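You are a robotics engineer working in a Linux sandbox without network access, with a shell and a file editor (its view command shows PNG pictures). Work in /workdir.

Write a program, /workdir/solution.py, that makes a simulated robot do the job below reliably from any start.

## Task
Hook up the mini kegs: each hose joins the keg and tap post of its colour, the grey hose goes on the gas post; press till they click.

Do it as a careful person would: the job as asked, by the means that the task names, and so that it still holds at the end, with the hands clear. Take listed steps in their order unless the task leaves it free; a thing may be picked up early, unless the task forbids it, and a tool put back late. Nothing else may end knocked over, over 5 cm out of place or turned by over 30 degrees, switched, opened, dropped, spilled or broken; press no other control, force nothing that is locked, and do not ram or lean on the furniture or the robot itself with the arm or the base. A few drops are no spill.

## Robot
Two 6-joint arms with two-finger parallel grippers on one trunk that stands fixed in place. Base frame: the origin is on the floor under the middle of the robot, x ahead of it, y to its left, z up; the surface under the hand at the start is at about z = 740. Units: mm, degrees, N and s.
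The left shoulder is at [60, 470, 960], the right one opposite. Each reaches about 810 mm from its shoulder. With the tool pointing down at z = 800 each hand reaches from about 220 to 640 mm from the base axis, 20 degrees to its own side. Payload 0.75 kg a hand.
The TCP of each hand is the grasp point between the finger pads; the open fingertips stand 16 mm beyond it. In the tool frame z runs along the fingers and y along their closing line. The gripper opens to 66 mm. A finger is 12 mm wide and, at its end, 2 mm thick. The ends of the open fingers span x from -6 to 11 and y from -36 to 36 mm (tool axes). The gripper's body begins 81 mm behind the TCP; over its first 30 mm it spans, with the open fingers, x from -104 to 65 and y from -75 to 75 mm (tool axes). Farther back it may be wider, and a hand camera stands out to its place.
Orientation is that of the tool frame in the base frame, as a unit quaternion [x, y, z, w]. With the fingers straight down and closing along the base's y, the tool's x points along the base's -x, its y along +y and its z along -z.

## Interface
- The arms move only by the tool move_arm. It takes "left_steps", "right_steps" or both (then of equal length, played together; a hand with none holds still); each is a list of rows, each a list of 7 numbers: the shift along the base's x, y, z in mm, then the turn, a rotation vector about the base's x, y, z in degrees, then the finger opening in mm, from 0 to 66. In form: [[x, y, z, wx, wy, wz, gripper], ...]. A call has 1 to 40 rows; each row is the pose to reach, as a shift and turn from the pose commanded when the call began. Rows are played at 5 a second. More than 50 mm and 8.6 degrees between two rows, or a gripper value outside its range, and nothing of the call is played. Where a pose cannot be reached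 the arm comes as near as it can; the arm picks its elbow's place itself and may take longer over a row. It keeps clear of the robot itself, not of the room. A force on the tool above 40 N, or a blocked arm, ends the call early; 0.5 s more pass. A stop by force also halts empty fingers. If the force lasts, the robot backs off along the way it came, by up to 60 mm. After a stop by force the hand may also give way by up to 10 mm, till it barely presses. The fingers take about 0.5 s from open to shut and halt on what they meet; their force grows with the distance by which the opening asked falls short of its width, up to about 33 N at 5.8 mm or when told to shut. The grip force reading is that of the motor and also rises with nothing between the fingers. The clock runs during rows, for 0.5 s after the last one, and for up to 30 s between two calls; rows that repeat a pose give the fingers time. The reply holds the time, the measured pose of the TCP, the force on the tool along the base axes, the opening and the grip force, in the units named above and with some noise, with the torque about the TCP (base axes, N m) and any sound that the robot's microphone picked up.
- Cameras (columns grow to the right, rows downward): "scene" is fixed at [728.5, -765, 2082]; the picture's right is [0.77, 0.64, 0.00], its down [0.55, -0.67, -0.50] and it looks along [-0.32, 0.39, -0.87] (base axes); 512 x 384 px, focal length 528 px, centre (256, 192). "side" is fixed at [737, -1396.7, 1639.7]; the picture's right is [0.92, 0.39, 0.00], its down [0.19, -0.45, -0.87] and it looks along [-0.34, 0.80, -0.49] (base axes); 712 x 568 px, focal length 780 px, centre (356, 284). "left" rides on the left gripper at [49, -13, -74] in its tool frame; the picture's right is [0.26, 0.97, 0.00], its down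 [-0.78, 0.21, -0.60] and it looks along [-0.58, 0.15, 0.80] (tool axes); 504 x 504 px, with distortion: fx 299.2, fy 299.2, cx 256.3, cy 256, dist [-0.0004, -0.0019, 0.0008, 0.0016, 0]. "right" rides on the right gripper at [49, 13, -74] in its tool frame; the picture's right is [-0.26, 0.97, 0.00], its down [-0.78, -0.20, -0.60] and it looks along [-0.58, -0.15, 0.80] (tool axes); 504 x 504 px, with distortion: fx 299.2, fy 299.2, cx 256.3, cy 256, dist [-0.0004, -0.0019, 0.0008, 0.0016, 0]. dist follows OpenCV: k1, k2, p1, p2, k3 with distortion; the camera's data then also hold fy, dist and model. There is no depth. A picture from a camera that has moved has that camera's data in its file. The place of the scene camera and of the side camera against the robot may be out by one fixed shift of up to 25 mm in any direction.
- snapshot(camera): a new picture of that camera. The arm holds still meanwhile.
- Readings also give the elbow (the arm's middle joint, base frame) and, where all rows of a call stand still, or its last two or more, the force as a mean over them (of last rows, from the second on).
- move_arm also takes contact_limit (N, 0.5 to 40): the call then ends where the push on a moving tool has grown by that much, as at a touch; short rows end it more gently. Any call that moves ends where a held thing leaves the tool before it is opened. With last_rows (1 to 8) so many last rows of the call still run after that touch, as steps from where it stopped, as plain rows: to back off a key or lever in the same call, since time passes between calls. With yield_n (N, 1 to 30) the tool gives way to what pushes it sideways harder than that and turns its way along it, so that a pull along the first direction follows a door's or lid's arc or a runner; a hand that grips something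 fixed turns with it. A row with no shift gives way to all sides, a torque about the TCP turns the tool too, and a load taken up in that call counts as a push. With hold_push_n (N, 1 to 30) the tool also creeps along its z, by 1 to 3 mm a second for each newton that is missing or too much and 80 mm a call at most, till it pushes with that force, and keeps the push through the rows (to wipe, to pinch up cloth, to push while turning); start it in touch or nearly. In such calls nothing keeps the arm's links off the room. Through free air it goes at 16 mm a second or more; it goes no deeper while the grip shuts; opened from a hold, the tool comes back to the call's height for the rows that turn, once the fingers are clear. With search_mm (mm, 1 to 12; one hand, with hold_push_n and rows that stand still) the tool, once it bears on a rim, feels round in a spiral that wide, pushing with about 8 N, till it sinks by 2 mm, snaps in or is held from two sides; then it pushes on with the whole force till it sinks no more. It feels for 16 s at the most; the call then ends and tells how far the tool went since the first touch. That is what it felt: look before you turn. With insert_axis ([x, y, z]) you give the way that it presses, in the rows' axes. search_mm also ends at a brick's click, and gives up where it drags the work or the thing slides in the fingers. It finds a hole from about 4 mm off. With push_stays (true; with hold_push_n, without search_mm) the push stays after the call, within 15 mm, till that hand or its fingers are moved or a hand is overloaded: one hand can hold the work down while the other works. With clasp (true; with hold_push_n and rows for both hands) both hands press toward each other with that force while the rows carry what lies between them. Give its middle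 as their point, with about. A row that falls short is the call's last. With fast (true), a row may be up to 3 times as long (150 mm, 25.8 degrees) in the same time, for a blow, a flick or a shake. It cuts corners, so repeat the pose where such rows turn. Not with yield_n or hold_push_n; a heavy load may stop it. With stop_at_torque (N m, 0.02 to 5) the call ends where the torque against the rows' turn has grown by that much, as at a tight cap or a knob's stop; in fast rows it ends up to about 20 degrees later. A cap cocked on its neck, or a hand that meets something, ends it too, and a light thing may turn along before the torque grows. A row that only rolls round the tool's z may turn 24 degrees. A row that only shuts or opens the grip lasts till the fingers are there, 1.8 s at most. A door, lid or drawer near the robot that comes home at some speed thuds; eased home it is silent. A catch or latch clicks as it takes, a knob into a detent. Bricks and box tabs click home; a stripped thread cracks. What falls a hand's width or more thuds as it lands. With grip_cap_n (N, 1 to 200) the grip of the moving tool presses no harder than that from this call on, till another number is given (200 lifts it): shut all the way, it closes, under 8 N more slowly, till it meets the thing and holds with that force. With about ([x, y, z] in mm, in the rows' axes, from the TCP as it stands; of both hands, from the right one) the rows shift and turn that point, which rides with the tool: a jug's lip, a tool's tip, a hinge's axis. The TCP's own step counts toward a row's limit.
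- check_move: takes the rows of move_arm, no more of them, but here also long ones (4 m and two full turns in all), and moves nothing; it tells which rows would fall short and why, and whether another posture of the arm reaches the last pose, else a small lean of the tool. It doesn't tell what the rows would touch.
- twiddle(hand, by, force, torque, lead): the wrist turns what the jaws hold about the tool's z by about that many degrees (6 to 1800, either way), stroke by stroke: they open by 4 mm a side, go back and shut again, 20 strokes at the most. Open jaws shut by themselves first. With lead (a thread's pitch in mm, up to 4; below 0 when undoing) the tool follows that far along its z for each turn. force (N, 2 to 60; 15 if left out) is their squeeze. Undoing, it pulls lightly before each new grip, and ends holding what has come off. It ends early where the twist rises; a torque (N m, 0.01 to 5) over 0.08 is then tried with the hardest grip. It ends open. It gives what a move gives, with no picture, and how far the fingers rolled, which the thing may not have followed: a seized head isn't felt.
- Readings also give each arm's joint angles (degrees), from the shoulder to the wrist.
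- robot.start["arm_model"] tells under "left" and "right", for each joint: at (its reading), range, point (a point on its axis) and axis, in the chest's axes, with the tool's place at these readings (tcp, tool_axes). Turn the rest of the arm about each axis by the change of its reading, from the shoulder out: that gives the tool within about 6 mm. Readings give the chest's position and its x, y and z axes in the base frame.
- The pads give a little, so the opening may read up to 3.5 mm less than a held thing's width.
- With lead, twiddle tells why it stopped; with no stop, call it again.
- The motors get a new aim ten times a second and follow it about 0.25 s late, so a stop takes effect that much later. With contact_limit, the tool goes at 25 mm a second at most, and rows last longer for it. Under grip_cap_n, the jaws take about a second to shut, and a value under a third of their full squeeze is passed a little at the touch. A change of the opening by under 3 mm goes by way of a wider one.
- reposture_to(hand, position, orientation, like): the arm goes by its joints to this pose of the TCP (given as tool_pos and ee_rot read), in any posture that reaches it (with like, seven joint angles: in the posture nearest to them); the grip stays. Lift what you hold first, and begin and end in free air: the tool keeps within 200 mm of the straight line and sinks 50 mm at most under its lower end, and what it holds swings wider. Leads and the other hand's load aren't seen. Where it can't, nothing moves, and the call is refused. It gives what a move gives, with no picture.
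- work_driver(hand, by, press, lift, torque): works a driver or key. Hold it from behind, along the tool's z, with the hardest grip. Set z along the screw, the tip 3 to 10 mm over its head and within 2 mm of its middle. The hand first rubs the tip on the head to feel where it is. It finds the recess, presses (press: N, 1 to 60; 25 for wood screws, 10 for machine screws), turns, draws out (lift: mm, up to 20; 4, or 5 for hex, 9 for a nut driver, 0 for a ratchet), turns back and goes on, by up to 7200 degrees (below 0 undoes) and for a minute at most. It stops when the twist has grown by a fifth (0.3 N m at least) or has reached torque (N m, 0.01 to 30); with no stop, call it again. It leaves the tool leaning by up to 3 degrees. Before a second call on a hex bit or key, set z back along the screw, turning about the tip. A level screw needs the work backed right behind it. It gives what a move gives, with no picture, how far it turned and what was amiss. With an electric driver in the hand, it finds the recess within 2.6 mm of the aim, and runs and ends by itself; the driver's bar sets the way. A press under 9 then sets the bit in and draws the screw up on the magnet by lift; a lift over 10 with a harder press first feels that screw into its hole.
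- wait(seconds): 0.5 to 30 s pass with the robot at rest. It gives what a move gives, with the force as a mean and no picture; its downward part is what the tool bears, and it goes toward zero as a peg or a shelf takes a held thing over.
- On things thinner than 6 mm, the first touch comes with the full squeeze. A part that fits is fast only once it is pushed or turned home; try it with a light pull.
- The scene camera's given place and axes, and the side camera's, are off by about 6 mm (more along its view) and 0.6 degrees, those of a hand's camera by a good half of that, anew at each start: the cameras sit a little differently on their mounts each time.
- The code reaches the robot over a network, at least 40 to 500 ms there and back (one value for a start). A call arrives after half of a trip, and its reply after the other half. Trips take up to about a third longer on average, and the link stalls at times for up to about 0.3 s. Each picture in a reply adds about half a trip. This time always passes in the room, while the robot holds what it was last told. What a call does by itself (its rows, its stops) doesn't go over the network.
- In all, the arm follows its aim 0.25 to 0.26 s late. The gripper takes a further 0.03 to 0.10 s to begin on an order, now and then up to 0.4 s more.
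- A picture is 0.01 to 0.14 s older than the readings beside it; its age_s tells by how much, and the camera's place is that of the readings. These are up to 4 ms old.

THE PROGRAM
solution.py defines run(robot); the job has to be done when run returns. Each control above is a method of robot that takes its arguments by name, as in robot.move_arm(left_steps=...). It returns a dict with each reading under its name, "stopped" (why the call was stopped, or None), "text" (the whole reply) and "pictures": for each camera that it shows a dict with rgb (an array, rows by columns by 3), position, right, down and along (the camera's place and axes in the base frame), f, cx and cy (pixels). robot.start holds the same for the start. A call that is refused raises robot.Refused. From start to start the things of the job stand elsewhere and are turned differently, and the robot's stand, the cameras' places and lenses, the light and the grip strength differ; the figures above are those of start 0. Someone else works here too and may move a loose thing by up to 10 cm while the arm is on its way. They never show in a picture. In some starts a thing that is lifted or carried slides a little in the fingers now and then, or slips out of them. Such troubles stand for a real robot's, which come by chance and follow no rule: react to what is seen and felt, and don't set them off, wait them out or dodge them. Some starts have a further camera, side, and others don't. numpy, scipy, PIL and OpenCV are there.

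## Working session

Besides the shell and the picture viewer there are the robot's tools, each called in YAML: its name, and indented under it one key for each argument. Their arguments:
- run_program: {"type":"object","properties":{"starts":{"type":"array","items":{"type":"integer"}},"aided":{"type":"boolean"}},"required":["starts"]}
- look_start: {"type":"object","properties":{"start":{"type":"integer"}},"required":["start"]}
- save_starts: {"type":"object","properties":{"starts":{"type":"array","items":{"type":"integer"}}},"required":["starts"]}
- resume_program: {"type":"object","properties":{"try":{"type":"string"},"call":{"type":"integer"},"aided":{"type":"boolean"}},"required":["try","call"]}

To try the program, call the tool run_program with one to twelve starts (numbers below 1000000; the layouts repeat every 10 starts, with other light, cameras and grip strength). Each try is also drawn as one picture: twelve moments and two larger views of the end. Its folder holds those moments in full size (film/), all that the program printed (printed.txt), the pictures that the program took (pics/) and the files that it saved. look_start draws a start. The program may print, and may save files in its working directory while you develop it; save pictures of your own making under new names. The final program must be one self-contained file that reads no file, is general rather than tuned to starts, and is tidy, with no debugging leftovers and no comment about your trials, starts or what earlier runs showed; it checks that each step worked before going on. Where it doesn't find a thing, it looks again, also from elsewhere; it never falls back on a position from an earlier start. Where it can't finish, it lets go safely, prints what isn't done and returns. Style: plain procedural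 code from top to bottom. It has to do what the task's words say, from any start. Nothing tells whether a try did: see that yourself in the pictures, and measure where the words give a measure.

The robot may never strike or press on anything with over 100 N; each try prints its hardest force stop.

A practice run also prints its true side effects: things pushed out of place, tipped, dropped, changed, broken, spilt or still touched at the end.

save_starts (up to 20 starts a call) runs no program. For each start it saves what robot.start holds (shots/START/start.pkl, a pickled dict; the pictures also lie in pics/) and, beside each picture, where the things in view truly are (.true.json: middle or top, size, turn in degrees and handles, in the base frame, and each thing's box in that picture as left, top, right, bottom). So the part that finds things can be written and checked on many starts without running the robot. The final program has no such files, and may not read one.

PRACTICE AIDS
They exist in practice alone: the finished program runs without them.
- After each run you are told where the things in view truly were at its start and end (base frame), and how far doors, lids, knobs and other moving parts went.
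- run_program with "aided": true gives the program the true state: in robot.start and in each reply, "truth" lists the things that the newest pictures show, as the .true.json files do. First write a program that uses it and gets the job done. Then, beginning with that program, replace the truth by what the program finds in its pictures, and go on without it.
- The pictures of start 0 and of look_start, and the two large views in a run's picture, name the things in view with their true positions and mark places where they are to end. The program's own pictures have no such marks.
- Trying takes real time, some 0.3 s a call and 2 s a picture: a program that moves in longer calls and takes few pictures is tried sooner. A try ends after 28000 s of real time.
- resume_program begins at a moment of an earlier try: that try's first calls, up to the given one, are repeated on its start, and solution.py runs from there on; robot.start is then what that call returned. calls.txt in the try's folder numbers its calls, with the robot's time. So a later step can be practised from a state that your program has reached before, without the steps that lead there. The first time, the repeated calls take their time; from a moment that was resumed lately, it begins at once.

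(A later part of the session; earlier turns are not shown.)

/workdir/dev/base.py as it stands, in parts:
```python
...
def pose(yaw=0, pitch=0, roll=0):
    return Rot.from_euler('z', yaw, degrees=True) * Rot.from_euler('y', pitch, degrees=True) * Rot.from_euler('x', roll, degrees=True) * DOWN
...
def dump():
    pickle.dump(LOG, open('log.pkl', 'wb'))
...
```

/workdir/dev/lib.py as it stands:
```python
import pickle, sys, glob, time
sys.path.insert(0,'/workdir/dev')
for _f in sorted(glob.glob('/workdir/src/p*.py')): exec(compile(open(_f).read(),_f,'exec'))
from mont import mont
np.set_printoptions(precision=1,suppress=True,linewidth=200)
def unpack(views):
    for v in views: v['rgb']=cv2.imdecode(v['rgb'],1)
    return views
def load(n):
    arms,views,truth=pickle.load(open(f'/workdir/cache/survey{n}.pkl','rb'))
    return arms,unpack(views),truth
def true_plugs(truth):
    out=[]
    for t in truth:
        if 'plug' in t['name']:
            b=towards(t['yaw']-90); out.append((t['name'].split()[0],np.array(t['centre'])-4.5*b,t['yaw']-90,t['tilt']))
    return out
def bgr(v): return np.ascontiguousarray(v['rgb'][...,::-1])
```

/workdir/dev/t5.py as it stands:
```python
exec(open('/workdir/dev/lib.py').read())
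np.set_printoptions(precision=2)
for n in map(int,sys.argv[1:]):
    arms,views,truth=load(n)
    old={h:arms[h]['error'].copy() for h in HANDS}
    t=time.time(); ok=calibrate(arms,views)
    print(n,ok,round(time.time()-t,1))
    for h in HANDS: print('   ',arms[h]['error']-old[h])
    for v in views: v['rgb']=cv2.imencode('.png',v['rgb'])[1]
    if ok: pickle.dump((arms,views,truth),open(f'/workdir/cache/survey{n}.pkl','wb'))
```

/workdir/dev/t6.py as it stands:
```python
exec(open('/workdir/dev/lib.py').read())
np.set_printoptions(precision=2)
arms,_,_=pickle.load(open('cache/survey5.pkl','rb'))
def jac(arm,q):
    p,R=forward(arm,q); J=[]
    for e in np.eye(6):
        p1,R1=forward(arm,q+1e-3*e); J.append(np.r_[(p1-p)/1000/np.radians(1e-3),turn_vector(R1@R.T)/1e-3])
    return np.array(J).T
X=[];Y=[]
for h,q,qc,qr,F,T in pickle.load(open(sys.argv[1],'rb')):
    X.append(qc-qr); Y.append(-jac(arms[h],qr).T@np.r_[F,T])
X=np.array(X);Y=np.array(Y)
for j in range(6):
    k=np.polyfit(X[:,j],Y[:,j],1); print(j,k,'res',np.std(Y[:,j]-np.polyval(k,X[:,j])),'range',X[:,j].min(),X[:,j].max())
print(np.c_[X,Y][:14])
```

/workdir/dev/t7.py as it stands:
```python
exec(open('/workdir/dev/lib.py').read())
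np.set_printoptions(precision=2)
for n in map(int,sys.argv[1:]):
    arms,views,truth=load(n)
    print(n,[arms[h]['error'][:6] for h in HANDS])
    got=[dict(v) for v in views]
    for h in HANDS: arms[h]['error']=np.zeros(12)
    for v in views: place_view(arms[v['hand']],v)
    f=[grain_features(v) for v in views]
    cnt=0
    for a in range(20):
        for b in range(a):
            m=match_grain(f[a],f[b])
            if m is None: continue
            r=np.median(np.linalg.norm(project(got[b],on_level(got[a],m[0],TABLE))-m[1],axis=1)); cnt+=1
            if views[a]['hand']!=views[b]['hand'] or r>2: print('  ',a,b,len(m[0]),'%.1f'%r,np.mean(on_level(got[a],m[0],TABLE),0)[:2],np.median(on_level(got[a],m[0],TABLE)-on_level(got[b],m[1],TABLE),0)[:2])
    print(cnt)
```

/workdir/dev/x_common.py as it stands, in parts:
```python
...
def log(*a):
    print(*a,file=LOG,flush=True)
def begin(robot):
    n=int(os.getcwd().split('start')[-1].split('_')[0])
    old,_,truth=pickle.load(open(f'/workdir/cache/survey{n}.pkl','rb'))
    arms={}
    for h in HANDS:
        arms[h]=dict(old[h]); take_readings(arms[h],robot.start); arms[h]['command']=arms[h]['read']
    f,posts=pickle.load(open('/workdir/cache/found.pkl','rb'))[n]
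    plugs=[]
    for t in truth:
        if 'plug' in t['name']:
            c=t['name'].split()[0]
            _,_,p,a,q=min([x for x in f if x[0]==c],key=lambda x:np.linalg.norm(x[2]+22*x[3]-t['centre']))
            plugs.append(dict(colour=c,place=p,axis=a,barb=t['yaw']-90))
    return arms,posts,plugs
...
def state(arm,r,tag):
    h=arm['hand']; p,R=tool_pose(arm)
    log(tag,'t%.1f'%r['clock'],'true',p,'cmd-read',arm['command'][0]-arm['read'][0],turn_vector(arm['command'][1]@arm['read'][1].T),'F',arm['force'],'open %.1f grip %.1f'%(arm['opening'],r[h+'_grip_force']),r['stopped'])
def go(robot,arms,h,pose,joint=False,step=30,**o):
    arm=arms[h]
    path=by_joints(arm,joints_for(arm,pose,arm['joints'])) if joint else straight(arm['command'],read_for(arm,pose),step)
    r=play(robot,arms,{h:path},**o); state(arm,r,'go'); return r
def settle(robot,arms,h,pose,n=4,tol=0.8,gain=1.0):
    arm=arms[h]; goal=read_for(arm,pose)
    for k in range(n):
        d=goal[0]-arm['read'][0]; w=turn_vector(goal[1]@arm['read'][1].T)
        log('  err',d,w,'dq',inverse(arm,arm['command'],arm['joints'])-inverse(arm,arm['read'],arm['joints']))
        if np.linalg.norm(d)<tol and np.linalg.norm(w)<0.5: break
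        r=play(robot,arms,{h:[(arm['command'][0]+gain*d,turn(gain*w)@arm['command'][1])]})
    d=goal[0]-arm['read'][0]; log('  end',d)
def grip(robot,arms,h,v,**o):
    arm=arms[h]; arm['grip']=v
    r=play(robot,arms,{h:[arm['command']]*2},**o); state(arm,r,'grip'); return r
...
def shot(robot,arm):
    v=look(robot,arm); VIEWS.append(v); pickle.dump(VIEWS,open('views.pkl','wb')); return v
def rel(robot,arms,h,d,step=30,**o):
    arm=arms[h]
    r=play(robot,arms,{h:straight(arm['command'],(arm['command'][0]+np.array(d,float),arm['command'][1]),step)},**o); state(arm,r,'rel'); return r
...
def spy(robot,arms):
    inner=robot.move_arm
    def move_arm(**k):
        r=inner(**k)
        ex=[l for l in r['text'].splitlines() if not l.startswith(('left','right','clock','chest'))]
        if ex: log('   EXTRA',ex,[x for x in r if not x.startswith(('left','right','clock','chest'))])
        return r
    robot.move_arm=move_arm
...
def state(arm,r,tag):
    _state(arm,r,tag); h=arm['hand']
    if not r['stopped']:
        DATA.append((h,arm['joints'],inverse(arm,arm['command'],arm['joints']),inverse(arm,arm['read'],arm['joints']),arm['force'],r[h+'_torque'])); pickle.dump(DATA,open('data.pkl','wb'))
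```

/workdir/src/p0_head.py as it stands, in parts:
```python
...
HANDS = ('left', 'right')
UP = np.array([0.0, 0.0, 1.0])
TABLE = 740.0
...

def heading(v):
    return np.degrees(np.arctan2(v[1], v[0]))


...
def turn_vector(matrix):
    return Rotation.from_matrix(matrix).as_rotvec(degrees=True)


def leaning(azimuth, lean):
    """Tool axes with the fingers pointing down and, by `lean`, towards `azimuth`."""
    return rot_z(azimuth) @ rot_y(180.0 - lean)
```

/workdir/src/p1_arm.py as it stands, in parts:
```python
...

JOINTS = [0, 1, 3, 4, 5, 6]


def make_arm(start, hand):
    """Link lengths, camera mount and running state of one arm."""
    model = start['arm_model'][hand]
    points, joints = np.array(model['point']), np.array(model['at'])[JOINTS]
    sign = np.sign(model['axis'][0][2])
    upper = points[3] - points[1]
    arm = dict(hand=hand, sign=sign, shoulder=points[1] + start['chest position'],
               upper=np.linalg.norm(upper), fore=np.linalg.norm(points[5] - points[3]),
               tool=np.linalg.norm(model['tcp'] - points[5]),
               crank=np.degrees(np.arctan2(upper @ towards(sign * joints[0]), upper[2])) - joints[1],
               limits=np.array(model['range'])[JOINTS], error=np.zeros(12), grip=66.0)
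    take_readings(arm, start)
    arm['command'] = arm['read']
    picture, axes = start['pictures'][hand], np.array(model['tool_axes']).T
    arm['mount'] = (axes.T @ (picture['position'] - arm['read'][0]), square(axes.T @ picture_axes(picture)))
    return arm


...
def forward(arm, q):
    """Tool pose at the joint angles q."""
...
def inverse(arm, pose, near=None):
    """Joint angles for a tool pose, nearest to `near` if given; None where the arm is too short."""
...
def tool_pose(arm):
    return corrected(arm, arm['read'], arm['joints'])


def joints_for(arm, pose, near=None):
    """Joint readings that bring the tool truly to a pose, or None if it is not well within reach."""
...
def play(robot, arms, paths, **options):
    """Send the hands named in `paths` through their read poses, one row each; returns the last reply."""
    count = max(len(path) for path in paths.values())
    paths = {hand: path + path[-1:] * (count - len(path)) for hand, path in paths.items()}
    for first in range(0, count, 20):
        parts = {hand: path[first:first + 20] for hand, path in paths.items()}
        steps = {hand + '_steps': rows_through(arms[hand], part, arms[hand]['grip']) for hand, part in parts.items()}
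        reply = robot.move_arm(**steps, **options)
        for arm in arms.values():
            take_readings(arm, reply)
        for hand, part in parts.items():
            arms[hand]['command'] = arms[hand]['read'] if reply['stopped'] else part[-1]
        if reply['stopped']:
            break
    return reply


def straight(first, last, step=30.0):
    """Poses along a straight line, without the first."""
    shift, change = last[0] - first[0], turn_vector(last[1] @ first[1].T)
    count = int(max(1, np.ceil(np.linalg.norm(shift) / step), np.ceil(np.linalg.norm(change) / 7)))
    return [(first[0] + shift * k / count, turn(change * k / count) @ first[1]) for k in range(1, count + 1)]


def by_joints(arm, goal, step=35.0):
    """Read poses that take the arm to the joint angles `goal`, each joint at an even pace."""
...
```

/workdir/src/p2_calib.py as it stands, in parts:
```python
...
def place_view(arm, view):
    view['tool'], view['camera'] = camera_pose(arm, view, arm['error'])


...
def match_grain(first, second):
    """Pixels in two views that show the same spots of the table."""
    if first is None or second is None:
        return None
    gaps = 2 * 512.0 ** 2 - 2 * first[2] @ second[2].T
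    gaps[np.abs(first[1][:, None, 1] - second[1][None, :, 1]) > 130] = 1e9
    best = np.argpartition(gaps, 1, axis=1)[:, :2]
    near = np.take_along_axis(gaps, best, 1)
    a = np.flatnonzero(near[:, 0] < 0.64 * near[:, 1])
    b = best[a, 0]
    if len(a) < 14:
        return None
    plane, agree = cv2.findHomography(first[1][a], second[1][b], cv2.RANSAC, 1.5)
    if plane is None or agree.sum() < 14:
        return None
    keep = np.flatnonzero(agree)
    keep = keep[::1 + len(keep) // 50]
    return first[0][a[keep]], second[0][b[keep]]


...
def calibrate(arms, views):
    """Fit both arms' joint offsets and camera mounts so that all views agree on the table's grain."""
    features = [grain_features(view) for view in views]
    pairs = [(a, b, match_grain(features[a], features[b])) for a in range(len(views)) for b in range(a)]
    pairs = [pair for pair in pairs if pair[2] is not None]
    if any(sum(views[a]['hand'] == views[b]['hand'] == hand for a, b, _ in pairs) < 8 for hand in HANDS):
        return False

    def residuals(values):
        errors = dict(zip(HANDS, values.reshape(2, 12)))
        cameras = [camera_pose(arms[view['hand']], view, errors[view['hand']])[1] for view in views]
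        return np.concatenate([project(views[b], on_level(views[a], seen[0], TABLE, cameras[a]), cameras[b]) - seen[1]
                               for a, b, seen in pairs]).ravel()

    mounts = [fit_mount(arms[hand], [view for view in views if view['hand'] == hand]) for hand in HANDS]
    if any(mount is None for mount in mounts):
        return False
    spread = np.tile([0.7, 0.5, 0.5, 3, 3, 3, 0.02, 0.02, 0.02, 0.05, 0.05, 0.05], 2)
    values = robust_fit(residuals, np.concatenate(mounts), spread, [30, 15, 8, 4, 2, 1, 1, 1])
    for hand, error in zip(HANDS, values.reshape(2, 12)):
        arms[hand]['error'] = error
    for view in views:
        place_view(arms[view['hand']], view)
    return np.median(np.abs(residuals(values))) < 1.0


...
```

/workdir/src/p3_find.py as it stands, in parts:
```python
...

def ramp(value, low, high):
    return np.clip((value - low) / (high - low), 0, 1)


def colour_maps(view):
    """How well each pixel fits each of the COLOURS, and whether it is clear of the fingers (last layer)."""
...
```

```bash
cd /workdir; python3 - <<'E'
s=open('src/p2_calib.py').read()
s=s.replace('''    a = np.flatnonzero(near[:, 0] < 0.64 * near[:, 1])
    b = best[a, 0]
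    if len(a) < 14:
        return None
    plane, agree = cv2.findHomography(first[1][a], second[1][b], cv2.RANSAC, 1.5)
    if plane is None or agree.sum() < 14:
        return None
    keep = np.flatnonzero(agree)
    keep = keep[::1 + len(keep) // 50]
''','''    a = np.flatnonzero((near[:, 0] < 0.64 * near[:, 1]) & (near[:, 0] <= gaps.min(0)[best[:, 0]]))
    b = best[a, 0]
    if len(a) < 12:
        return None
    plane, agree = cv2.findHomography(first[1][a], second[1][b], cv2.RANSAC, 1.5)
    if plane is None or agree.sum() < 12:
        return None
    keep = np.flatnonzero(agree)
    stretch = np.linalg.lstsq(np.c_[first[1][a[keep]], np.ones(len(keep))], second[1][b[keep]], rcond=None)[0][:2]
    if np.abs(stretch - np.eye(2)).max() > 0.45:
        return None
    keep = keep[::1 + len(keep) // 50]
''')
s=s.replace("[30, 15, 8, 4, 2, 1, 1, 1])","[100, 40, 15, 6, 3, 1.5, 1, 1])")
open('src/p2_calib.py','w').write(s)
s=open('dev/t5.py').read()
s=s.replace("    t=time.time(); ok","    for h in HANDS: arms[h]['error']=np.zeros(12)\n    for v in views: place_view(arms[v['hand']],v)\n    t=time.time(); ok").replace("v['rgb']=cv2.imencode('.png',v['rgb'])[1]","v['rgb']=cv2.imencode('.png',v['rgb'])[1]").replace("arms[h]['error']-old[h]","arms[h]['error'][:6]")
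open('dev/t5.py','w').write(s)
E
export OMP_NUM_THREADS=1 OPENBLAS_NUM_THREADS=1; (python3 dev/t5.py 0 1 2 3 4 > /tmp/a.txt &  python3 dev/t5.py 5 6 7 8 9 > /tmp/b.txt; wait); cat /tmp/a.txt /tmp/b.txt; python3 dev/t7.py 6 7;  python3 dev/t1.py | grep -v FALSE | awk '/start/{printf "\n%s",$0;next}{printf " |%s",substr($0,index($0,"["),index($0,"]")-index($0,"[")+1)}'
```

```text
0 True 10.9
    [ 1.    0.39 -0.49 -1.78 -0.7  -1.88]
    [-0.53  0.04  0.24 -0.1   1.23 -1.46]
1 True 11.0
    [ 0.5   0.19 -0.21 -2.07  2.46  3.  ]
    [ 0.87  0.01  0.23 -1.6   1.31 -1.59]
2 True 12.6
    [-0.13  0.03 -0.13  0.24  1.56  1.12]
    [ 0.31 -0.02 -0.12 -0.58  1.27 -3.1 ]
3 True 11.2
    [-0.22 -0.13  0.01  2.49 -1.73  1.01]
    [-0.4   0.31 -0.1  -1.01  1.58 -0.02]
4 True 13.6
    [ 1.14  0.27 -0.17 -3.05 -1.04 -1.66]
    [ 0.19 -0.3   0.57 -0.37 -1.47 -0.62]
5 True 10.2
    [-0.51  0.39 -0.38  2.18  0.67 -0.75]
    [-1.89 -0.14  0.47  5.11  0.16 -3.5 ]
6 True 11.0
    [-0.97  0.05 -0.03 -0.11  1.81  0.  ]
    [ 0.23  0.37 -0.82  1.89 -0.96 -0.29]
7 True 11.0
    [ 1.25  0.07 -0.12 -1.45 -1.34  1.54]
    [-0.35 -0.32  0.75 -1.58  1.17  1.71]
8 True 11.5
    [-0.5   0.15 -0.25  0.61 -0.99  2.62]
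    [-1.08 -0.36  0.07  3.86 -2.44  0.91]
9 True 11.3
    [ 0.32  0.16 -0.18 -0.52  0.46 -0.67]
    [-0.19  0.07 -0.   -0.19  1.37  0.01]
6 [array([-0.97,  0.05, -0.03, -0.11,  1.81,  0.  ]), array([ 0.23,  0.37, -0.82,  1.89, -0.96, -0.29])]
   11 0 24 0.5 [458.78  83.4 ] [ 0.13 -0.44]
   11 2 14 0.9 [487.54  46.37] [ 0.44 -0.46]
   13 0 46 0.6 [352.99  74.31] [-0.16  0.13]
   13 2 30 0.7 [346.79 153.32] [-0.06 -0.41]
   15 0 35 0.8 [391.83 -72.3 ] [-0.19  0.44]
   15 2 18 0.7 [273.35  24.57] [ 0.09 -0.36]
   18 11 17 0.6 [556.   -51.96] [-0.05 -0.26]
   18 13 15 0.9 [485.65 -38.72] [ 0.61 -0.54]
65
7 [array([ 1.25,  0.07, -0.12, -1.45, -1.34,  1.54]), array([-0.35, -0.32,  0.75, -1.58,  1.17,  1.71])]
   7 0 25 1.1 [405.22 -98.17] [-0.92 -0.19]
   11 0 27 0.6 [427.44  38.79] [-0.25  0.39]
   11 2 25 0.6 [420.29  32.12] [-0.29  0.51]
   13 0 37 0.9 [399.93 -63.03] [-0.14 -0.82]
   13 2 25 0.8 [403.12  58.54] [ 0.57 -0.04]
   14 11 23 0.9 [431.67  40.93] [-0.2  -1.11]
   14 13 12 0.9 [416.73  17.02] [-0.9  -0.01]
   15 0 46 0.4 [ 397.24 -126.14] [-0.09  0.1 ]
   15 2 16 1.2 [297.21 -25.77] [0.38 0.93]
75

start 0 2.7 |[-3.4 -2.6 -1.1] |[ 2.4 -0.8 -0.4] |[-4.4 -1.4 -0.4] |[ 1.5 -1.3  1.4] |[-4.2 -2.4 -0.9] |[ 0.8 -2.   1.2] |[-6.8  0.8 -3.3]
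start 1 2.5 |[-7.7  1.4 -0.2] |[-9.   1.6  0.5] |[-8.1  1.8  0.3] |[-6.   1.6  0.5] |[-8.4  2.1 -0.3] |[-6.3  1.8  0.6] |[-5.5  1.3 -0.6]
start 2 2.9 |[-4.6  0.6 -0.9] |[-4.4  1.3  1.1] |[-3.8 -0.6  0.8] |[-4.6  1.3  0.5] |[-2.9  0.1  0.6] |[-3.7  1.  -0.3] |[-3.8  0.2  0.7]
start 3 3.1 |[-1.6 -5.2 -0.5] |[ 4.  -4.4  0.2] |[ 2.4 -4.5  0.8] |[-5.  -2.4  0.3] |[ 2.5 -4.5 -1.3] |[-3.2 -4.8  0.2] |[-3.8 -5.3  0.4]
start 4 2.5 |[3.  0.9 0.7] |[ 3.8 -0.  -0.9] |[2.1 0.5 1.5] |[ 2.2 -0.  -0.7] |[2.9 0.6 0.1] |[ 2.7 -0.5 -1. ] |[3.2 0.3 0.6]
start 5 4.3 |[-1.4 -0.7 -0.3] |[-3.8  1.2 -0.6] |[-1.6 -0.3  1.7] |[-4.   2.2  0.5] |[-2.2 -0.8  1.1] |[-4.2  0.5 -0.8] |[-5.3  1.1 -0.1]
start 6 3.9 |[3.8 6.4 0.2] |[-5.8  6.4  0.2] |[5.2 6.  0.7] |[-3.8  4.5  0.6] |[-3.5  5.9  0.1] |[ 4.6  7.  -0.5] |[ 4.7  5.4 -0.1]
start 7 4.3 |[-6.  -5.9 -0.2] |[ 1.1 -3.6 -1.2] |[ 1.3 -3.2  0.5] |[-5.9 -7.3  1. ] |[-2.8 -6.2  1.2] |[ 4.2 -5.  -0.4] |[-6.8 -5.3 -0.4]
start 8 4.7 |[6.8 2.2 0.1] |[ 7.7  2.7 -0.5] |[7.  1.9 0.7] |[7.8 2.7 0.3] |[ 7.9  3.6 -0.5] |[ 7.3  2.7 -0.7] |[8.1 3.6 1.7]
start 9 4.8 |[-2.7 -1.  -0.3] |[-2.2 -0.4  0.6] |[-2.6 -0.4  0.9] |[-3.4 -1.   0.3] |[-2.1 -1.4 -0.1] |[-3.  -1.9  0.4] |[-4.8 -2.3  1.5]
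```

```bash
cd /workdir; cat >> dev/t6.py <<'E'
print(np.c_[X,Y][-26:-3])
E
python3 dev/t6.py runs/010_start5/data.pkl | tail -23
```

```text
[[ 0.16 -0.29 -0.69 -1.76 -0.48  1.56  0.05 -2.23 -3.1  -0.06 -1.48 -0.03]
 [ 0.05 -0.57  0.32 -1.77 -0.71  1.54  0.06  0.35  1.55  0.03  1.17  0.04]
 [-0.09 -0.92  0.78 -2.22 -1.35  1.89 -0.53  0.98  2.38 -0.18  1.31  0.02]
 [-0.06 -0.6   0.76 -2.14 -1.29  1.85 -0.05  0.4   1.63 -0.06  0.93  0.  ]
 [-0.08 -0.28  0.78 -2.08 -1.03  1.76 -0.54  4.58  4.64 -0.16  1.8   0.03]
 [-0.01  0.25  0.72 -2.46 -0.81  2.05 -0.9   6.14  4.96 -0.3   1.55  0.  ]
 [-0.03  0.67  0.97 -2.42 -0.98  1.95 -0.45  7.76  5.33 -0.28  1.34 -0.06]
 [-0.02  1.22  0.94 -2.56 -0.89  2.01 -0.63  9.07  5.95 -0.3   1.4  -0.04]
 [-0.02  1.77  0.89 -2.68 -0.71  1.98 -0.44 10.32  6.34 -0.3   1.34 -0.05]
 [-0.05  2.2   0.98 -2.56 -0.52  1.85 -0.24 12.28  7.89 -0.28  1.91 -0.05]
 [-0.02  2.52  1.33 -2.79 -0.63  2.02 -1.06 13.5   8.9  -0.48  2.31 -0.07]
 [-0.01  2.99  1.29 -2.95 -0.3   2.14 -0.49 13.89  8.72 -0.33  2.16 -0.04]
 [-0.03  3.31  1.6  -2.91 -0.43  2.05 -1.08 15.52  9.75 -0.47  2.43 -0.04]
 [-0.05  3.75  1.52 -3.06  0.11  2.22 -1.02 17.88 11.09 -0.47  2.8  -0.04]
 [-0.01  2.96  1.11 -3.11  0.91  2.36 -1.2  11.8   7.03 -0.54  2.04 -0.13]
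 [ 0.04  2.1   0.97 -3.14  1.02  2.52 -0.78  9.56  6.68 -0.54  2.32 -0.17]
 [ 0.12  1.47  0.62 -3.07  0.74  2.57 -0.12  7.55  6.01 -0.39  2.36 -0.17]
 [ 0.2   0.91  0.16 -2.85  0.33  2.49 -0.25  4.04  2.62 -0.27  0.93 -0.11]
 [ 0.21  0.41 -0.36 -2.61 -0.18  2.35 -0.43  0.2  -1.44 -0.2  -0.86 -0.09]
 [ 0.27 -0.15 -0.19 -2.78 -0.76  2.54 -0.14 -2.04 -3.25 -0.08 -1.55 -0.07]
 [ 0.23 -0.58 -0.35 -2.48 -0.7   2.2  -0.36 -2.77 -3.11 -0.14 -1.26 -0.08]
 [ 0.22 -0.94 -0.4  -2.36 -0.67  2.03  0.2  -2.98 -2.83  0.02 -1.   -0.05]
 [ 0.19 -1.24 -0.34 -2.26 -0.81  1.95  0.27 -2.78 -2.06 -0.03 -0.52 -0.08]]
```

```bash
cd /workdir; cat > dev/x1.py <<'E'
def run(robot):
    np.set_printoptions(precision=2)
    arms,posts,plugs=begin(robot); spy(robot,arms)
    P=dict(left=(np.array([520,90,1000.]),leaning(-40,30)),right=(np.array([400,-300,850.]),leaning(30,0)))
    q0={h:joints_for(arms[h],P[h],arms[h]['joints']) for h in HANDS}
    play(robot,arms,{h:by_joints(arms[h],q0[h]) for h in HANDS})
    rec=[]
    def note(tag,c):
        rec.append((tag,c,[inverse(arms[h],arms[h]['read'],q0[h])-q0[h] for h in HANDS],[arms[h]['read'][0]-forward(arms[h],q0[h])[0] for h in HANDS])); pickle.dump(rec,open('rec.pkl','wb'))
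    note('arrive',0)
    for k in range(4):
        play(robot,arms,{h:[arms[h]['command']] for h in HANDS}); note('still',0)
    for c in list(np.arange(.25,2.1,.25))+list(np.arange(1.75,-2.1,-.25))+list(np.arange(-1.75,.1,.25)):
        play(robot,arms,{h:[forward(arms[h],q0[h]+c*np.array([.6,1,1,2,1.5,2]))] for h in HANDS}); note('ramp',c)
    for trial,(first,A) in enumerate([(2,1.2),(-2,1.2),(2,.8),(-2,.8)]):
        W=np.array([.6,1,1,2,1.5,2])
        play(robot,arms,{h:[forward(arms[h],q0[h]+first*W)] for h in HANDS})
        play(robot,arms,{h:[forward(arms[h],q0[h])] for h in HANDS}); note('back',first)
        play(robot,arms,{h:[forward(arms[h],q0[h]+A*(1-k/9)*(-1)**k*W) for k in range(10) for _ in range(2)] for h in HANDS}); note('dither',A)
E
cat src/p0_head.py src/p1_arm.py src/p2_calib.py src/p3_find.py dev/x_common.py dev/x1.py > solution.py
```

```text
(no output)
```

run_program:
  starts: [5,8]
  aided: true

```text
start 5: the program crashed; ended at 41 s after 38 calls; force stops 0; side effects: none; picture: runs/011_start5/film.png
truly, at the start (base frame, mm): yellow hose middle [280.0, -115.0, 749.0]; yellow hose plug middle [311.0, 178.0, 762.0], turned 25.0 degrees; yellow hose plug middle [304.0, -378.0, 762.0], turned -109.0 degrees; red hose middle [395.0, -34.0, 751.0]; red hose plug middle [371.0, 247.0, 762.0], turned 90.0 degrees; red hose plug middle [408.0, -287.0, 762.0], turned -42.0 degrees; blue hose middle [455.0, 59.0, 753.0]; blue hose plug middle [358.0, 290.0, 762.0], turned 101.0 degrees; blue hose plug middle [450.0, -248.0, 762.0], turned 178.0 degrees; grey gas hose middle [519.0, -472.0, 801.0]; grey hose plug middle [425.0, -394.0, 762.0], turned 100.0 degrees
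truly, at the end (base frame, mm): yellow hose middle [280.0, -115.0, 749.0]; yellow hose plug middle [311.0, 178.0, 762.0], turned 25.0 degrees; yellow hose plug middle [304.0, -378.0, 762.0], turned -109.0 degrees; red hose middle [395.0, -34.0, 751.0]; red hose plug middle [371.0, 247.0, 762.0], turned 90.0 degrees; red hose plug middle [408.0, -287.0, 762.0], turned -42.0 degrees; blue hose middle [455.0, 59.0, 753.0]; blue hose plug middle [358.0, 290.0, 762.0], turned 101.0 degrees; blue hose plug middle [450.0, -248.0, 762.0], turned 178.0 degrees; grey gas hose middle [519.0, -472.0, 801.0]; grey hose plug middle [425.0, -394.0, 762.0], turned 100.0 degrees
Traceback (most recent call last):
  File "solution.py", line 623, in run
    play(robot,arms,{h:[forward(arms[h],q0[h]+first*W)] for h in HANDS})
    ~~~~^^^^^^^^^^^^^^^^^^^^^^^^^^^^^^^^^^^^^^^^^^^^^^^^^^^^^^^^^^^^^^^^
  File "solution.py", line 162, in play
    reply = robot.move_arm(**steps, **options)
  File "solution.py", line 597, in move_arm
    r=inner(**k)
Refused: row 1 steps farther than a row can; nothing moved

start 8: the program crashed; ended at 36 s after 38 calls; force stops 0; side effects: none; picture: runs/011_start8/film.png
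truly, at the start (base frame, mm): yellow hose middle [382.0, -1.0, 759.0]; yellow hose plug middle [312.0, 153.0, 762.0], turned 171.0 degrees; yellow hose plug middle [310.0, -285.0, 762.0], turned 136.0 degrees; red hose middle [360.0, -74.0, 753.0]; red hose plug middle [367.0, 241.0, 763.0], turned 4.0 degrees; red hose plug middle [365.0, -317.0, 762.0], turned -13.0 degrees; blue hose middle [400.0, -197.0, 751.0]; blue hose plug middle [441.0, 44.0, 763.0], turned -12.0 degrees; blue hose plug middle [451.0, -256.0, 763.0], turned 90.0 degrees; grey gas hose middle [526.0, -500.0, 801.0]; grey hose plug middle [462.0, -392.0, 762.0], turned 43.0 degrees
truly, at the end (base frame, mm): yellow hose middle [382.0, -1.0, 759.0]; yellow hose plug middle [312.0, 153.0, 762.0], turned 171.0 degrees; yellow hose plug middle [310.0, -285.0, 762.0], turned 136.0 degrees; red hose middle [360.0, -74.0, 753.0]; red hose plug middle [367.0, 241.0, 763.0], turned 4.0 degrees; red hose plug middle [365.0, -317.0, 762.0], turned -13.0 degrees; blue hose middle [400.0, -197.0, 751.0]; blue hose plug middle [441.0, 44.0, 763.0], turned -12.0 degrees; blue hose plug middle [451.0, -256.0, 763.0], turned 90.0 degrees; grey gas hose middle [526.0, -500.0, 801.0]; grey hose plug middle [462.0, -392.0, 762.0], turned 43.0 degrees
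Traceback (most recent call last):
  File "solution.py", line 623, in run
    play(robot,arms,{h:[forward(arms[h],q0[h]+first*W)] for h in HANDS})
    ~~~~^^^^^^^^^^^^^^^^^^^^^^^^^^^^^^^^^^^^^^^^^^^^^^^^^^^^^^^^^^^^^^^^
  File "solution.py", line 162, in play
    reply = robot.move_arm(**steps, **options)
  File "solution.py", line 597, in move_arm
    r=inner(**k)
Refused: row 1 steps farther than a row can; nothing moved
```

```bash
cd /workdir; python3 - <<'E'
import pickle,numpy as np
np.set_printoptions(precision=2,suppress=True,linewidth=200)
W=np.array([.6,1,1,2,1.5,2])
for n in (5,8):
  rec=pickle.load(open(f'runs/011_start{n}/rec.pkl','rb'))
  for tag,c,q,p in rec[:5]+rec[5:][::1 if n==5 else 2]:
    print(tag[:3],'%5.2f'%c,' '.join('%5.2f'%x for x in c*W-q[0]),' | ',' '.join('%5.2f'%x for x in c*W-q[1]), p if tag!='ramp' else '')
E
```

```text
arr  0.00  0.46 -0.10  1.04 -1.55 -1.63  1.08  |  -0.23  0.83 -0.37 -1.05 -0.23  0.41 [array([-0.85,  1.18,  3.25]), array([-3.7 ,  3.02,  3.76])]
sti  0.00  0.45 -0.12  0.99 -1.55 -1.56  1.07  |  -0.27  0.75 -0.30 -0.95 -0.37  0.32 [array([-0.85,  1.08,  2.85]), array([-3.8 ,  2.92,  3.56])]
sti  0.00  0.45 -0.09  0.85 -1.55 -1.45  1.07  |  -0.27  0.75 -0.35 -0.95 -0.32  0.32 [array([-0.95,  1.18,  2.35]), array([-3.9 ,  2.82,  3.36])]
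sti  0.00  0.45 -0.08  0.79 -1.54 -1.40  1.06  |  -0.26  0.75 -0.39 -0.94 -0.28  0.32 [array([-1.05,  1.18,  2.15]), array([-4.  ,  2.72,  3.16])]
sti  0.00  0.45 -0.08  0.74 -1.54 -1.35  1.06  |  -0.25  0.76 -0.43 -0.94 -0.25  0.32 [array([-1.05,  1.18,  1.85]), array([-4.1 ,  2.62,  3.06])]
ram  0.25  0.53  0.13  0.44 -1.56 -0.82  1.51  |  -0.07  1.05 -0.78 -0.53  0.35  0.41 
ram  0.50  0.54  0.13  0.57 -1.15 -0.72  1.17  |   0.05  0.84 -0.50 -0.36  0.14  0.47 
ram  0.75  0.43  0.19  0.35 -1.11 -0.59  1.38  |   0.21  0.75 -0.29 -0.26  0.13  0.39 
ram  1.00  0.56  0.35  0.20 -1.24 -0.45  1.25  |   0.30  0.78 -0.34 -0.34  0.20  0.71 
ram  1.25  0.43  0.27  0.22 -0.87 -0.59  0.80  |   0.22  0.78 -0.48 -0.26  0.45  0.64 
ram  1.50  0.61  0.38 -0.00 -1.35 -0.38  1.37  |   0.26  0.84 -0.54 -0.19  0.58  0.59 
ram  1.75  0.50  0.37  0.30 -0.96 -0.66  1.08  |   0.45  0.80 -0.47 -0.35  0.49  0.70 
ram  2.00  0.58  0.32  0.26 -1.26 -0.47  1.37  |   0.52  0.76 -0.33 -0.47  0.44  0.91 
ram  1.75  0.43  0.02 -0.03 -1.25 -0.82  0.81  |   0.24  0.48 -0.62 -0.43  0.00  0.20 
ram  1.50  0.24 -0.20  0.12 -1.51 -1.15  0.82  |  -0.00  0.13 -0.76 -0.45 -0.00  0.38 
ram  1.25  0.27 -0.47  0.02 -1.56 -1.03  1.03  |  -0.03 -0.00 -1.06 -0.43  0.06  0.37 
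ram  1.00  0.19 -0.69 -0.26 -1.40 -0.97  1.15  |  -0.03 -0.33 -0.94 -0.74 -0.16  0.51 
ram  0.75  0.26 -0.87 -0.28 -1.62 -1.04  0.82  |  -0.01 -0.48 -1.28 -0.79  0.22  0.37 
ram  0.50  0.26 -1.11 -0.41 -1.76 -0.64  1.18  |  -0.07 -0.62 -1.01 -0.64 -0.21  0.26 
ram  0.25  0.37 -1.46  0.00 -1.98 -0.89  1.40  |   0.24 -0.51 -0.89 -0.81  0.09  0.85 
ram  0.00  0.26 -1.55 -0.04 -1.61 -0.94  0.94  |   0.12 -0.51 -1.16 -0.81  0.11  0.65 
ram -0.25  0.28 -1.77  0.31 -1.73 -1.27  1.21  |   0.16 -0.71 -0.85 -0.93 -0.10  0.74 
ram -0.50  0.27 -1.60 -0.04 -1.82 -0.88  0.94  |   0.08 -0.63 -1.21 -0.83  0.25  0.50 
ram -0.75  0.23 -1.54  0.09 -1.76 -0.95  1.35  |   0.16 -0.73 -0.94 -0.74 -0.15  0.77 
ram -1.00  0.18 -1.56 -0.39 -1.61 -0.79  0.91  |   0.07 -0.80 -0.82 -0.90 -0.30  0.72 
ram -1.25  0.26 -1.52 -0.31 -1.78 -0.97  1.27  |  -0.04 -0.57 -1.15 -0.66 -0.01  0.40 
ram -1.50  0.29 -1.84  0.36 -1.82 -1.47  1.05  |   0.10 -0.74 -0.87 -0.76 -0.32  0.70 
ram -1.75  0.40 -1.72  0.14 -1.83 -1.24  1.37  |   0.05 -0.83 -0.96 -0.89 -0.11  0.57 
ram -2.00  0.24 -1.75  0.02 -1.84 -1.14  1.32  |  -0.02 -0.75 -0.97 -0.93 -0.16  0.75 
ram -1.75  0.55 -1.36  0.23 -1.54 -0.69  1.66  |   0.10 -0.47 -0.67 -0.69  0.17  0.91 
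ram -1.50  0.54 -1.16  0.62 -1.28 -0.73  1.19  |   0.29 -0.26 -0.41 -0.62  0.50  0.84 
ram -1.25  0.59 -0.90  0.46 -1.43 -0.64  1.56  |   0.42  0.02 -0.31 -0.65  0.12  1.07 
ram -1.00  0.54 -0.60  0.60 -1.45 -0.75  1.73  |   0.39  0.30 -0.32 -0.37  0.25  0.79 
ram -0.75  0.55 -0.32  0.67 -1.30 -0.94  1.49  |   0.58  0.56 -0.61 -0.63  0.46  1.16 
ram -0.50  0.56 -0.07  0.54 -1.27 -0.95  1.16  |   0.42  0.77 -0.38 -0.48  0.11  0.97 
ram -0.25  0.58  0.08  0.41 -1.39 -0.75  1.39  |   0.29  0.93 -0.63 -0.27  0.39  0.77 
ram  0.00  0.62  0.14  0.62 -1.19 -0.85  1.31  |   0.40  0.83 -0.39 -0.35  0.14  0.72 
arr  0.00  0.47  0.33  0.06 -1.59 -0.50  1.30  |   0.37  0.83  0.16 -1.06 -0.92  0.88 [array([-1.03,  1.14,  3.04]), array([-0.9 ,  0.14,  6.01])]
sti  0.00  0.48  0.34 -0.00 -1.63 -0.45  1.43  |   0.38  0.83  0.12 -1.06 -0.89  0.89 [array([-1.13,  1.14,  2.74]), array([-1.  ,  0.04,  5.91])]
sti  0.00  0.47  0.32  0.00 -1.62 -0.44  1.42  |   0.38  0.83  0.08 -1.06 -0.84  0.89 [array([-1.13,  1.04,  2.64]), array([-1.1 , -0.06,  5.71])]
sti  0.00  0.43  0.24  0.13 -1.51 -0.62  1.34  |   0.39  0.78  0.11 -1.09 -0.93  0.92 [array([-1.23,  1.04,  2.34]), array([-1.3 , -0.16,  5.51])]
sti  0.00  0.49  0.34 -0.12 -1.67 -0.44  1.45  |   0.38  0.75  0.11 -1.09 -0.90  0.90 [array([-1.43,  1.34,  1.94]), array([-1.3 , -0.06,  5.31])]
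ram  0.25  0.43  0.57 -0.14 -1.18 -0.20  1.18  |   0.49  0.87 -0.21 -0.70 -0.28  0.90 
ram  0.75  0.55  0.38  0.20 -1.22 -0.41  1.53  |   0.73  0.88 -0.13 -0.78  0.01  1.30 
ram  1.25  0.54  0.57 -0.23 -1.19 -0.01  1.20  |   0.61  0.92 -0.11 -0.54 -0.30  1.17 
ram  1.75  0.72  0.64 -0.27 -1.37  0.08  1.46  |   0.55  0.98 -0.36 -0.57 -0.08  1.13 
ram  1.75  0.44  0.24 -0.21 -1.65 -0.75  0.95  |   0.47  0.68 -0.56 -0.96 -0.35  0.92 
ram  1.25  0.29 -0.34 -0.52 -1.46 -0.46  1.15  |   0.23  0.25 -1.13 -0.77 -0.24  0.58 
ram  0.75  0.35 -0.79 -0.80 -1.74 -0.49  1.11  |   0.27 -0.35 -0.84 -0.94 -0.62  0.48 
ram  0.25  0.26 -1.26 -0.29 -1.54 -1.03  1.03  |   0.11 -0.59 -0.78 -0.89 -0.70  0.39 
ram -0.25  0.34 -1.59 -0.22 -1.85 -1.03  1.47  |   0.24 -0.34 -0.98 -0.99 -0.38  0.70 
ram -0.75  0.47 -1.66 -0.24 -1.94 -0.99  1.53  |   0.20 -0.44 -1.04 -1.20 -0.53  0.83 
ram -1.25  0.52 -1.58 -0.19 -2.04 -0.76  1.45  |   0.40 -0.62 -0.90 -1.40 -0.55  0.95 
ram -1.75  0.39 -1.70  0.06 -1.80 -1.18  1.31  |   0.38 -0.78 -0.66 -1.27 -0.84  1.29 
ram -1.75  0.61 -1.39  0.44 -1.57 -0.59  1.49  |   0.51 -0.50 -0.39 -0.77 -0.30  0.91 
ram -1.25  0.58 -0.74  0.33 -1.52 -0.42  1.68  |   0.43 -0.01  0.19 -0.67 -0.49  0.97 
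ram -0.75  0.64 -0.34  0.55 -1.82 -0.57  1.82  |   0.53  0.54 -0.05 -0.88 -0.20  1.28 
ram -0.25  0.66  0.14  0.29 -1.56 -0.66  1.27  |   0.55  0.94 -0.36 -0.76  0.04  1.16 
```

```bash
cd /workdir; python3 - <<'E'
s=open('src/p1_arm.py').read()
s=s.replace("JOINTS = [0, 1, 3, 4, 5, 6]\n","JOINTS = [0, 1, 3, 4, 5, 6]\n# How far each joint's command runs ahead before friction lets the joint follow.\nSLACK = np.array([0.12, 0.7, 0.22, 0.2, 0.15, 0.1])\n")
s=s.replace("error=np.zeros(12), grip=66.0)","error=np.zeros(12), slack=np.zeros(6), grip=66.0)")
s=s.replace('''        for hand, part in parts.items():
            arms[hand]['command'] = arms[hand]['read'] if reply['stopped'] else part[-1]
''','''        for hand, part in parts.items():
            arm = arms[hand]
            last = [q for pose in [arm['command'], *part][-5:] if (q := inverse(arm, pose, arm['joints'])) is not None]
            for change in np.diff(last, axis=0) if last else ():
                arm['slack'] = np.clip(arm['slack'] + change, -SLACK, SLACK)
            arm['command'] = arm['read'] if reply['stopped'] else part[-1]
''')
s+='''

def steer(robot, arms, arm, goal, step=15.0, **options):
    """One move to a true pose near by, which allows for the arm's sag and for the slack in its joints."""
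    wanted, now, aim = (inverse(arm, pose, arm['joints']) for pose in (goal, arm['read'], arm['command']))
    wanted = wanted - arm['error'][:6]
    now, aim = (arm['joints'] if q is None else q for q in (now, aim))
    change = wanted - now
    take_up = (np.sign(change) * SLACK - arm['slack']) * ramp(np.abs(change), 0.03, 0.15)
    return play(robot, arms, {arm['hand']: straight(arm['command'], forward(arm, aim + change + take_up), step)}, **options)
'''
open('src/p1_arm.py','w').write(s)
s=open('src/p3_find.py').read()
r='''def ramp(value, low, high):
    return np.clip((value - low) / (high - low), 0, 1)


'''
s=s.replace(r,''); open('src/p3_find.py','w').write(s)
s=open('src/p0_head.py').read()
s=s.replace('def heading(v)',r+'def heading(v)'); open('src/p0_head.py','w').write(s)
s=open('dev/x_common.py').read()
a=s.index('def settle'); b=s.index('def grip')
s=s[:a]+'''def settle(robot,arms,h,pose,n=5,tol=0.8,ztol=1.5):
    arm=arms[h]; E=[]
    for k in range(n+1):
        d=pose[0]-tool_pose(arm)[0]; E.append(d)
        if k==n or (np.linalg.norm(d[:2])<tol and abs(d[2])<ztol): break
        r=steer(robot,arms,arm,pose)
    log('  settle',*E,turn_vector(pose[1]@tool_pose(arm)[1].T))
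def tell(robot,arm,colour):
    r=robot.snapshot(camera=arm['hand']); p=tool_pose(arm)[0]
    t=min([t for t in r['truth'] if t['name']==colour+' hose plug']+[dict(centre=[0,0,0],yaw=0,tilt=-1)],key=lambda t:np.linalg.norm(p-t['centre']))
    log('   TRUTH',t['centre'],t['yaw'],'tilt',t['tilt'])
'''+s[b:]
s=s.replace("arms[h]=dict(old[h]);","arms[h]=dict(old[h],slack=np.zeros(6));")
open('dev/x_common.py','w').write(s)
E
cat > dev/x1.py <<'E'
PAD=np.array([3.,0,10])
def do(robot,arms,h,pl,post,az0,az1,lean,hgt):
    arm=arms[h]; c=pl['colour']; log('=====',h,c,lean,hgt)
    R=leaning(az0,lean); T=pl['place']*[1,1,0]+(TABLE+hgt)*UP-R@PAD
    arm['grip']=45
    go(robot,arms,h,(T+220*UP,R),True)
    go(robot,arms,h,(T+45*UP,R)); settle(robot,arms,h,(T+35*UP,R),2,2,4); shot(robot,arm)
    settle(robot,arms,h,(T,R),4,1.5,1); 
    r=grip(robot,arms,h,0); shot(robot,arm); tell(robot,arm,c)
    rel(robot,arms,h,[0,0,100]); tell(robot,arm,c)
    R=leaning(az1,lean)
    P=post+(hgt+20+5)*UP-R@PAD
    go(robot,arms,h,(P+[-110,0,20],R)); tell(robot,arm,c)
    go(robot,arms,h,(P+[0,0,20],R)); settle(robot,arms,h,(P,R)); shot(robot,arm); tell(robot,arm,c)
    steer(robot,arms,arm,(P-12*UP,R)); state(arm,play(robot,arms,{h:[arm['command']]}),'in')
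    for k in range(9):
        r=rel(robot,arms,h,[0,0,-8])
        if k==2: shot(robot,arm)
        if r['stopped'] or arm['force'][2]>33: break
    shot(robot,arm); tell(robot,arm,c)
    for k in range(3): r=rel(robot,arms,h,[0,0,(arm['read'][0][2]-arm['command'][0][2]) if k==0 else 20])
    shot(robot,arm); tell(robot,arm,c)
    r=play(robot,arms,{h:straight(arm['command'],(arm['read'][0]+5*UP,arm['read'][1]))})
    grip(robot,arms,h,45)
    rel(robot,arms,h,-R[:,2]*70); shot(robot,arm); tell(robot,arm,c)
def run(robot):
    arms,posts,plugs=begin(robot); spy(robot,arms)
    get=lambda c,f: f([p for p in plugs if p['colour']==c],key=lambda p:p['place'][1])
    p=get('yellow',max); do(robot,arms,'left',p,posts['keg','yellow'],p['barb'],-45,30,25)
    p=get('red',max); do(robot,arms,'left',p,posts['keg','red'],p['barb'],-47,45,25)
    p=get('blue',max); do(robot,arms,'left',p,posts['keg','blue'],p['barb'],-30,15,23)
    go(robot,arms,'left',(np.array([330,330,1050.]),leaning(0,0)),True)
    p=get('yellow',min); do(robot,arms,'right',p,posts['tap','yellow'],p['barb']+180,0,0,22)
    p=get('red',min); do(robot,arms,'right',p,posts['tap','red'],p['barb']+180,40,20,23)
E
cat src/p0_head.py src/p1_arm.py src/p2_calib.py src/p3_find.py dev/x_common.py dev/x1.py > solution.py
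```

```text
(no output)
```

run_program:
  starts: [5]
  aided: true

```text
start 5: the program ran to its end; ended at 226 s after 214 calls; force stops 3, the hardest at 47 N; side effects: none; picture: runs/012_start5/film.png
truly, at the start (base frame, mm): yellow hose middle [280.0, -115.0, 749.0]; yellow hose plug middle [311.0, 178.0, 762.0], turned 25.0 degrees; yellow hose plug middle [304.0, -378.0, 762.0], turned -109.0 degrees; red hose middle [395.0, -34.0, 751.0]; red hose plug middle [371.0, 247.0, 762.0], turned 90.0 degrees; red hose plug middle [408.0, -287.0, 762.0], turned -42.0 degrees; blue hose middle [455.0, 59.0, 753.0]; blue hose plug middle [358.0, 290.0, 762.0], turned 101.0 degrees; blue hose plug middle [450.0, -248.0, 762.0], turned 178.0 degrees; grey gas hose middle [519.0, -472.0, 801.0]; grey hose plug middle [425.0, -394.0, 762.0], turned 100.0 degrees
truly, at the end (base frame, mm): yellow hose middle [507.0, -170.0, 844.0]; yellow hose plug middle [520.0, 85.0, 947.0], turned 11.0 degrees; yellow hose plug middle [628.0, -362.0, 769.0], turned -77.0 degrees; red hose middle [459.0, -77.0, 829.0]; red hose plug middle [537.0, -43.0, 945.0], turned 41.0 degrees; red hose plug middle [530.0, -173.0, 846.0], turned -59.0 degrees; blue hose middle [478.0, 35.0, 804.0]; blue hose plug middle [538.0, 271.0, 892.0], turned 52.0 degrees; blue hose plug middle [450.0, -248.0, 762.0], turned -177.0 degrees; grey gas hose middle [519.0, -472.0, 801.0]; grey hose plug middle [425.0, -394.0, 762.0], turned 100.0 degrees
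```

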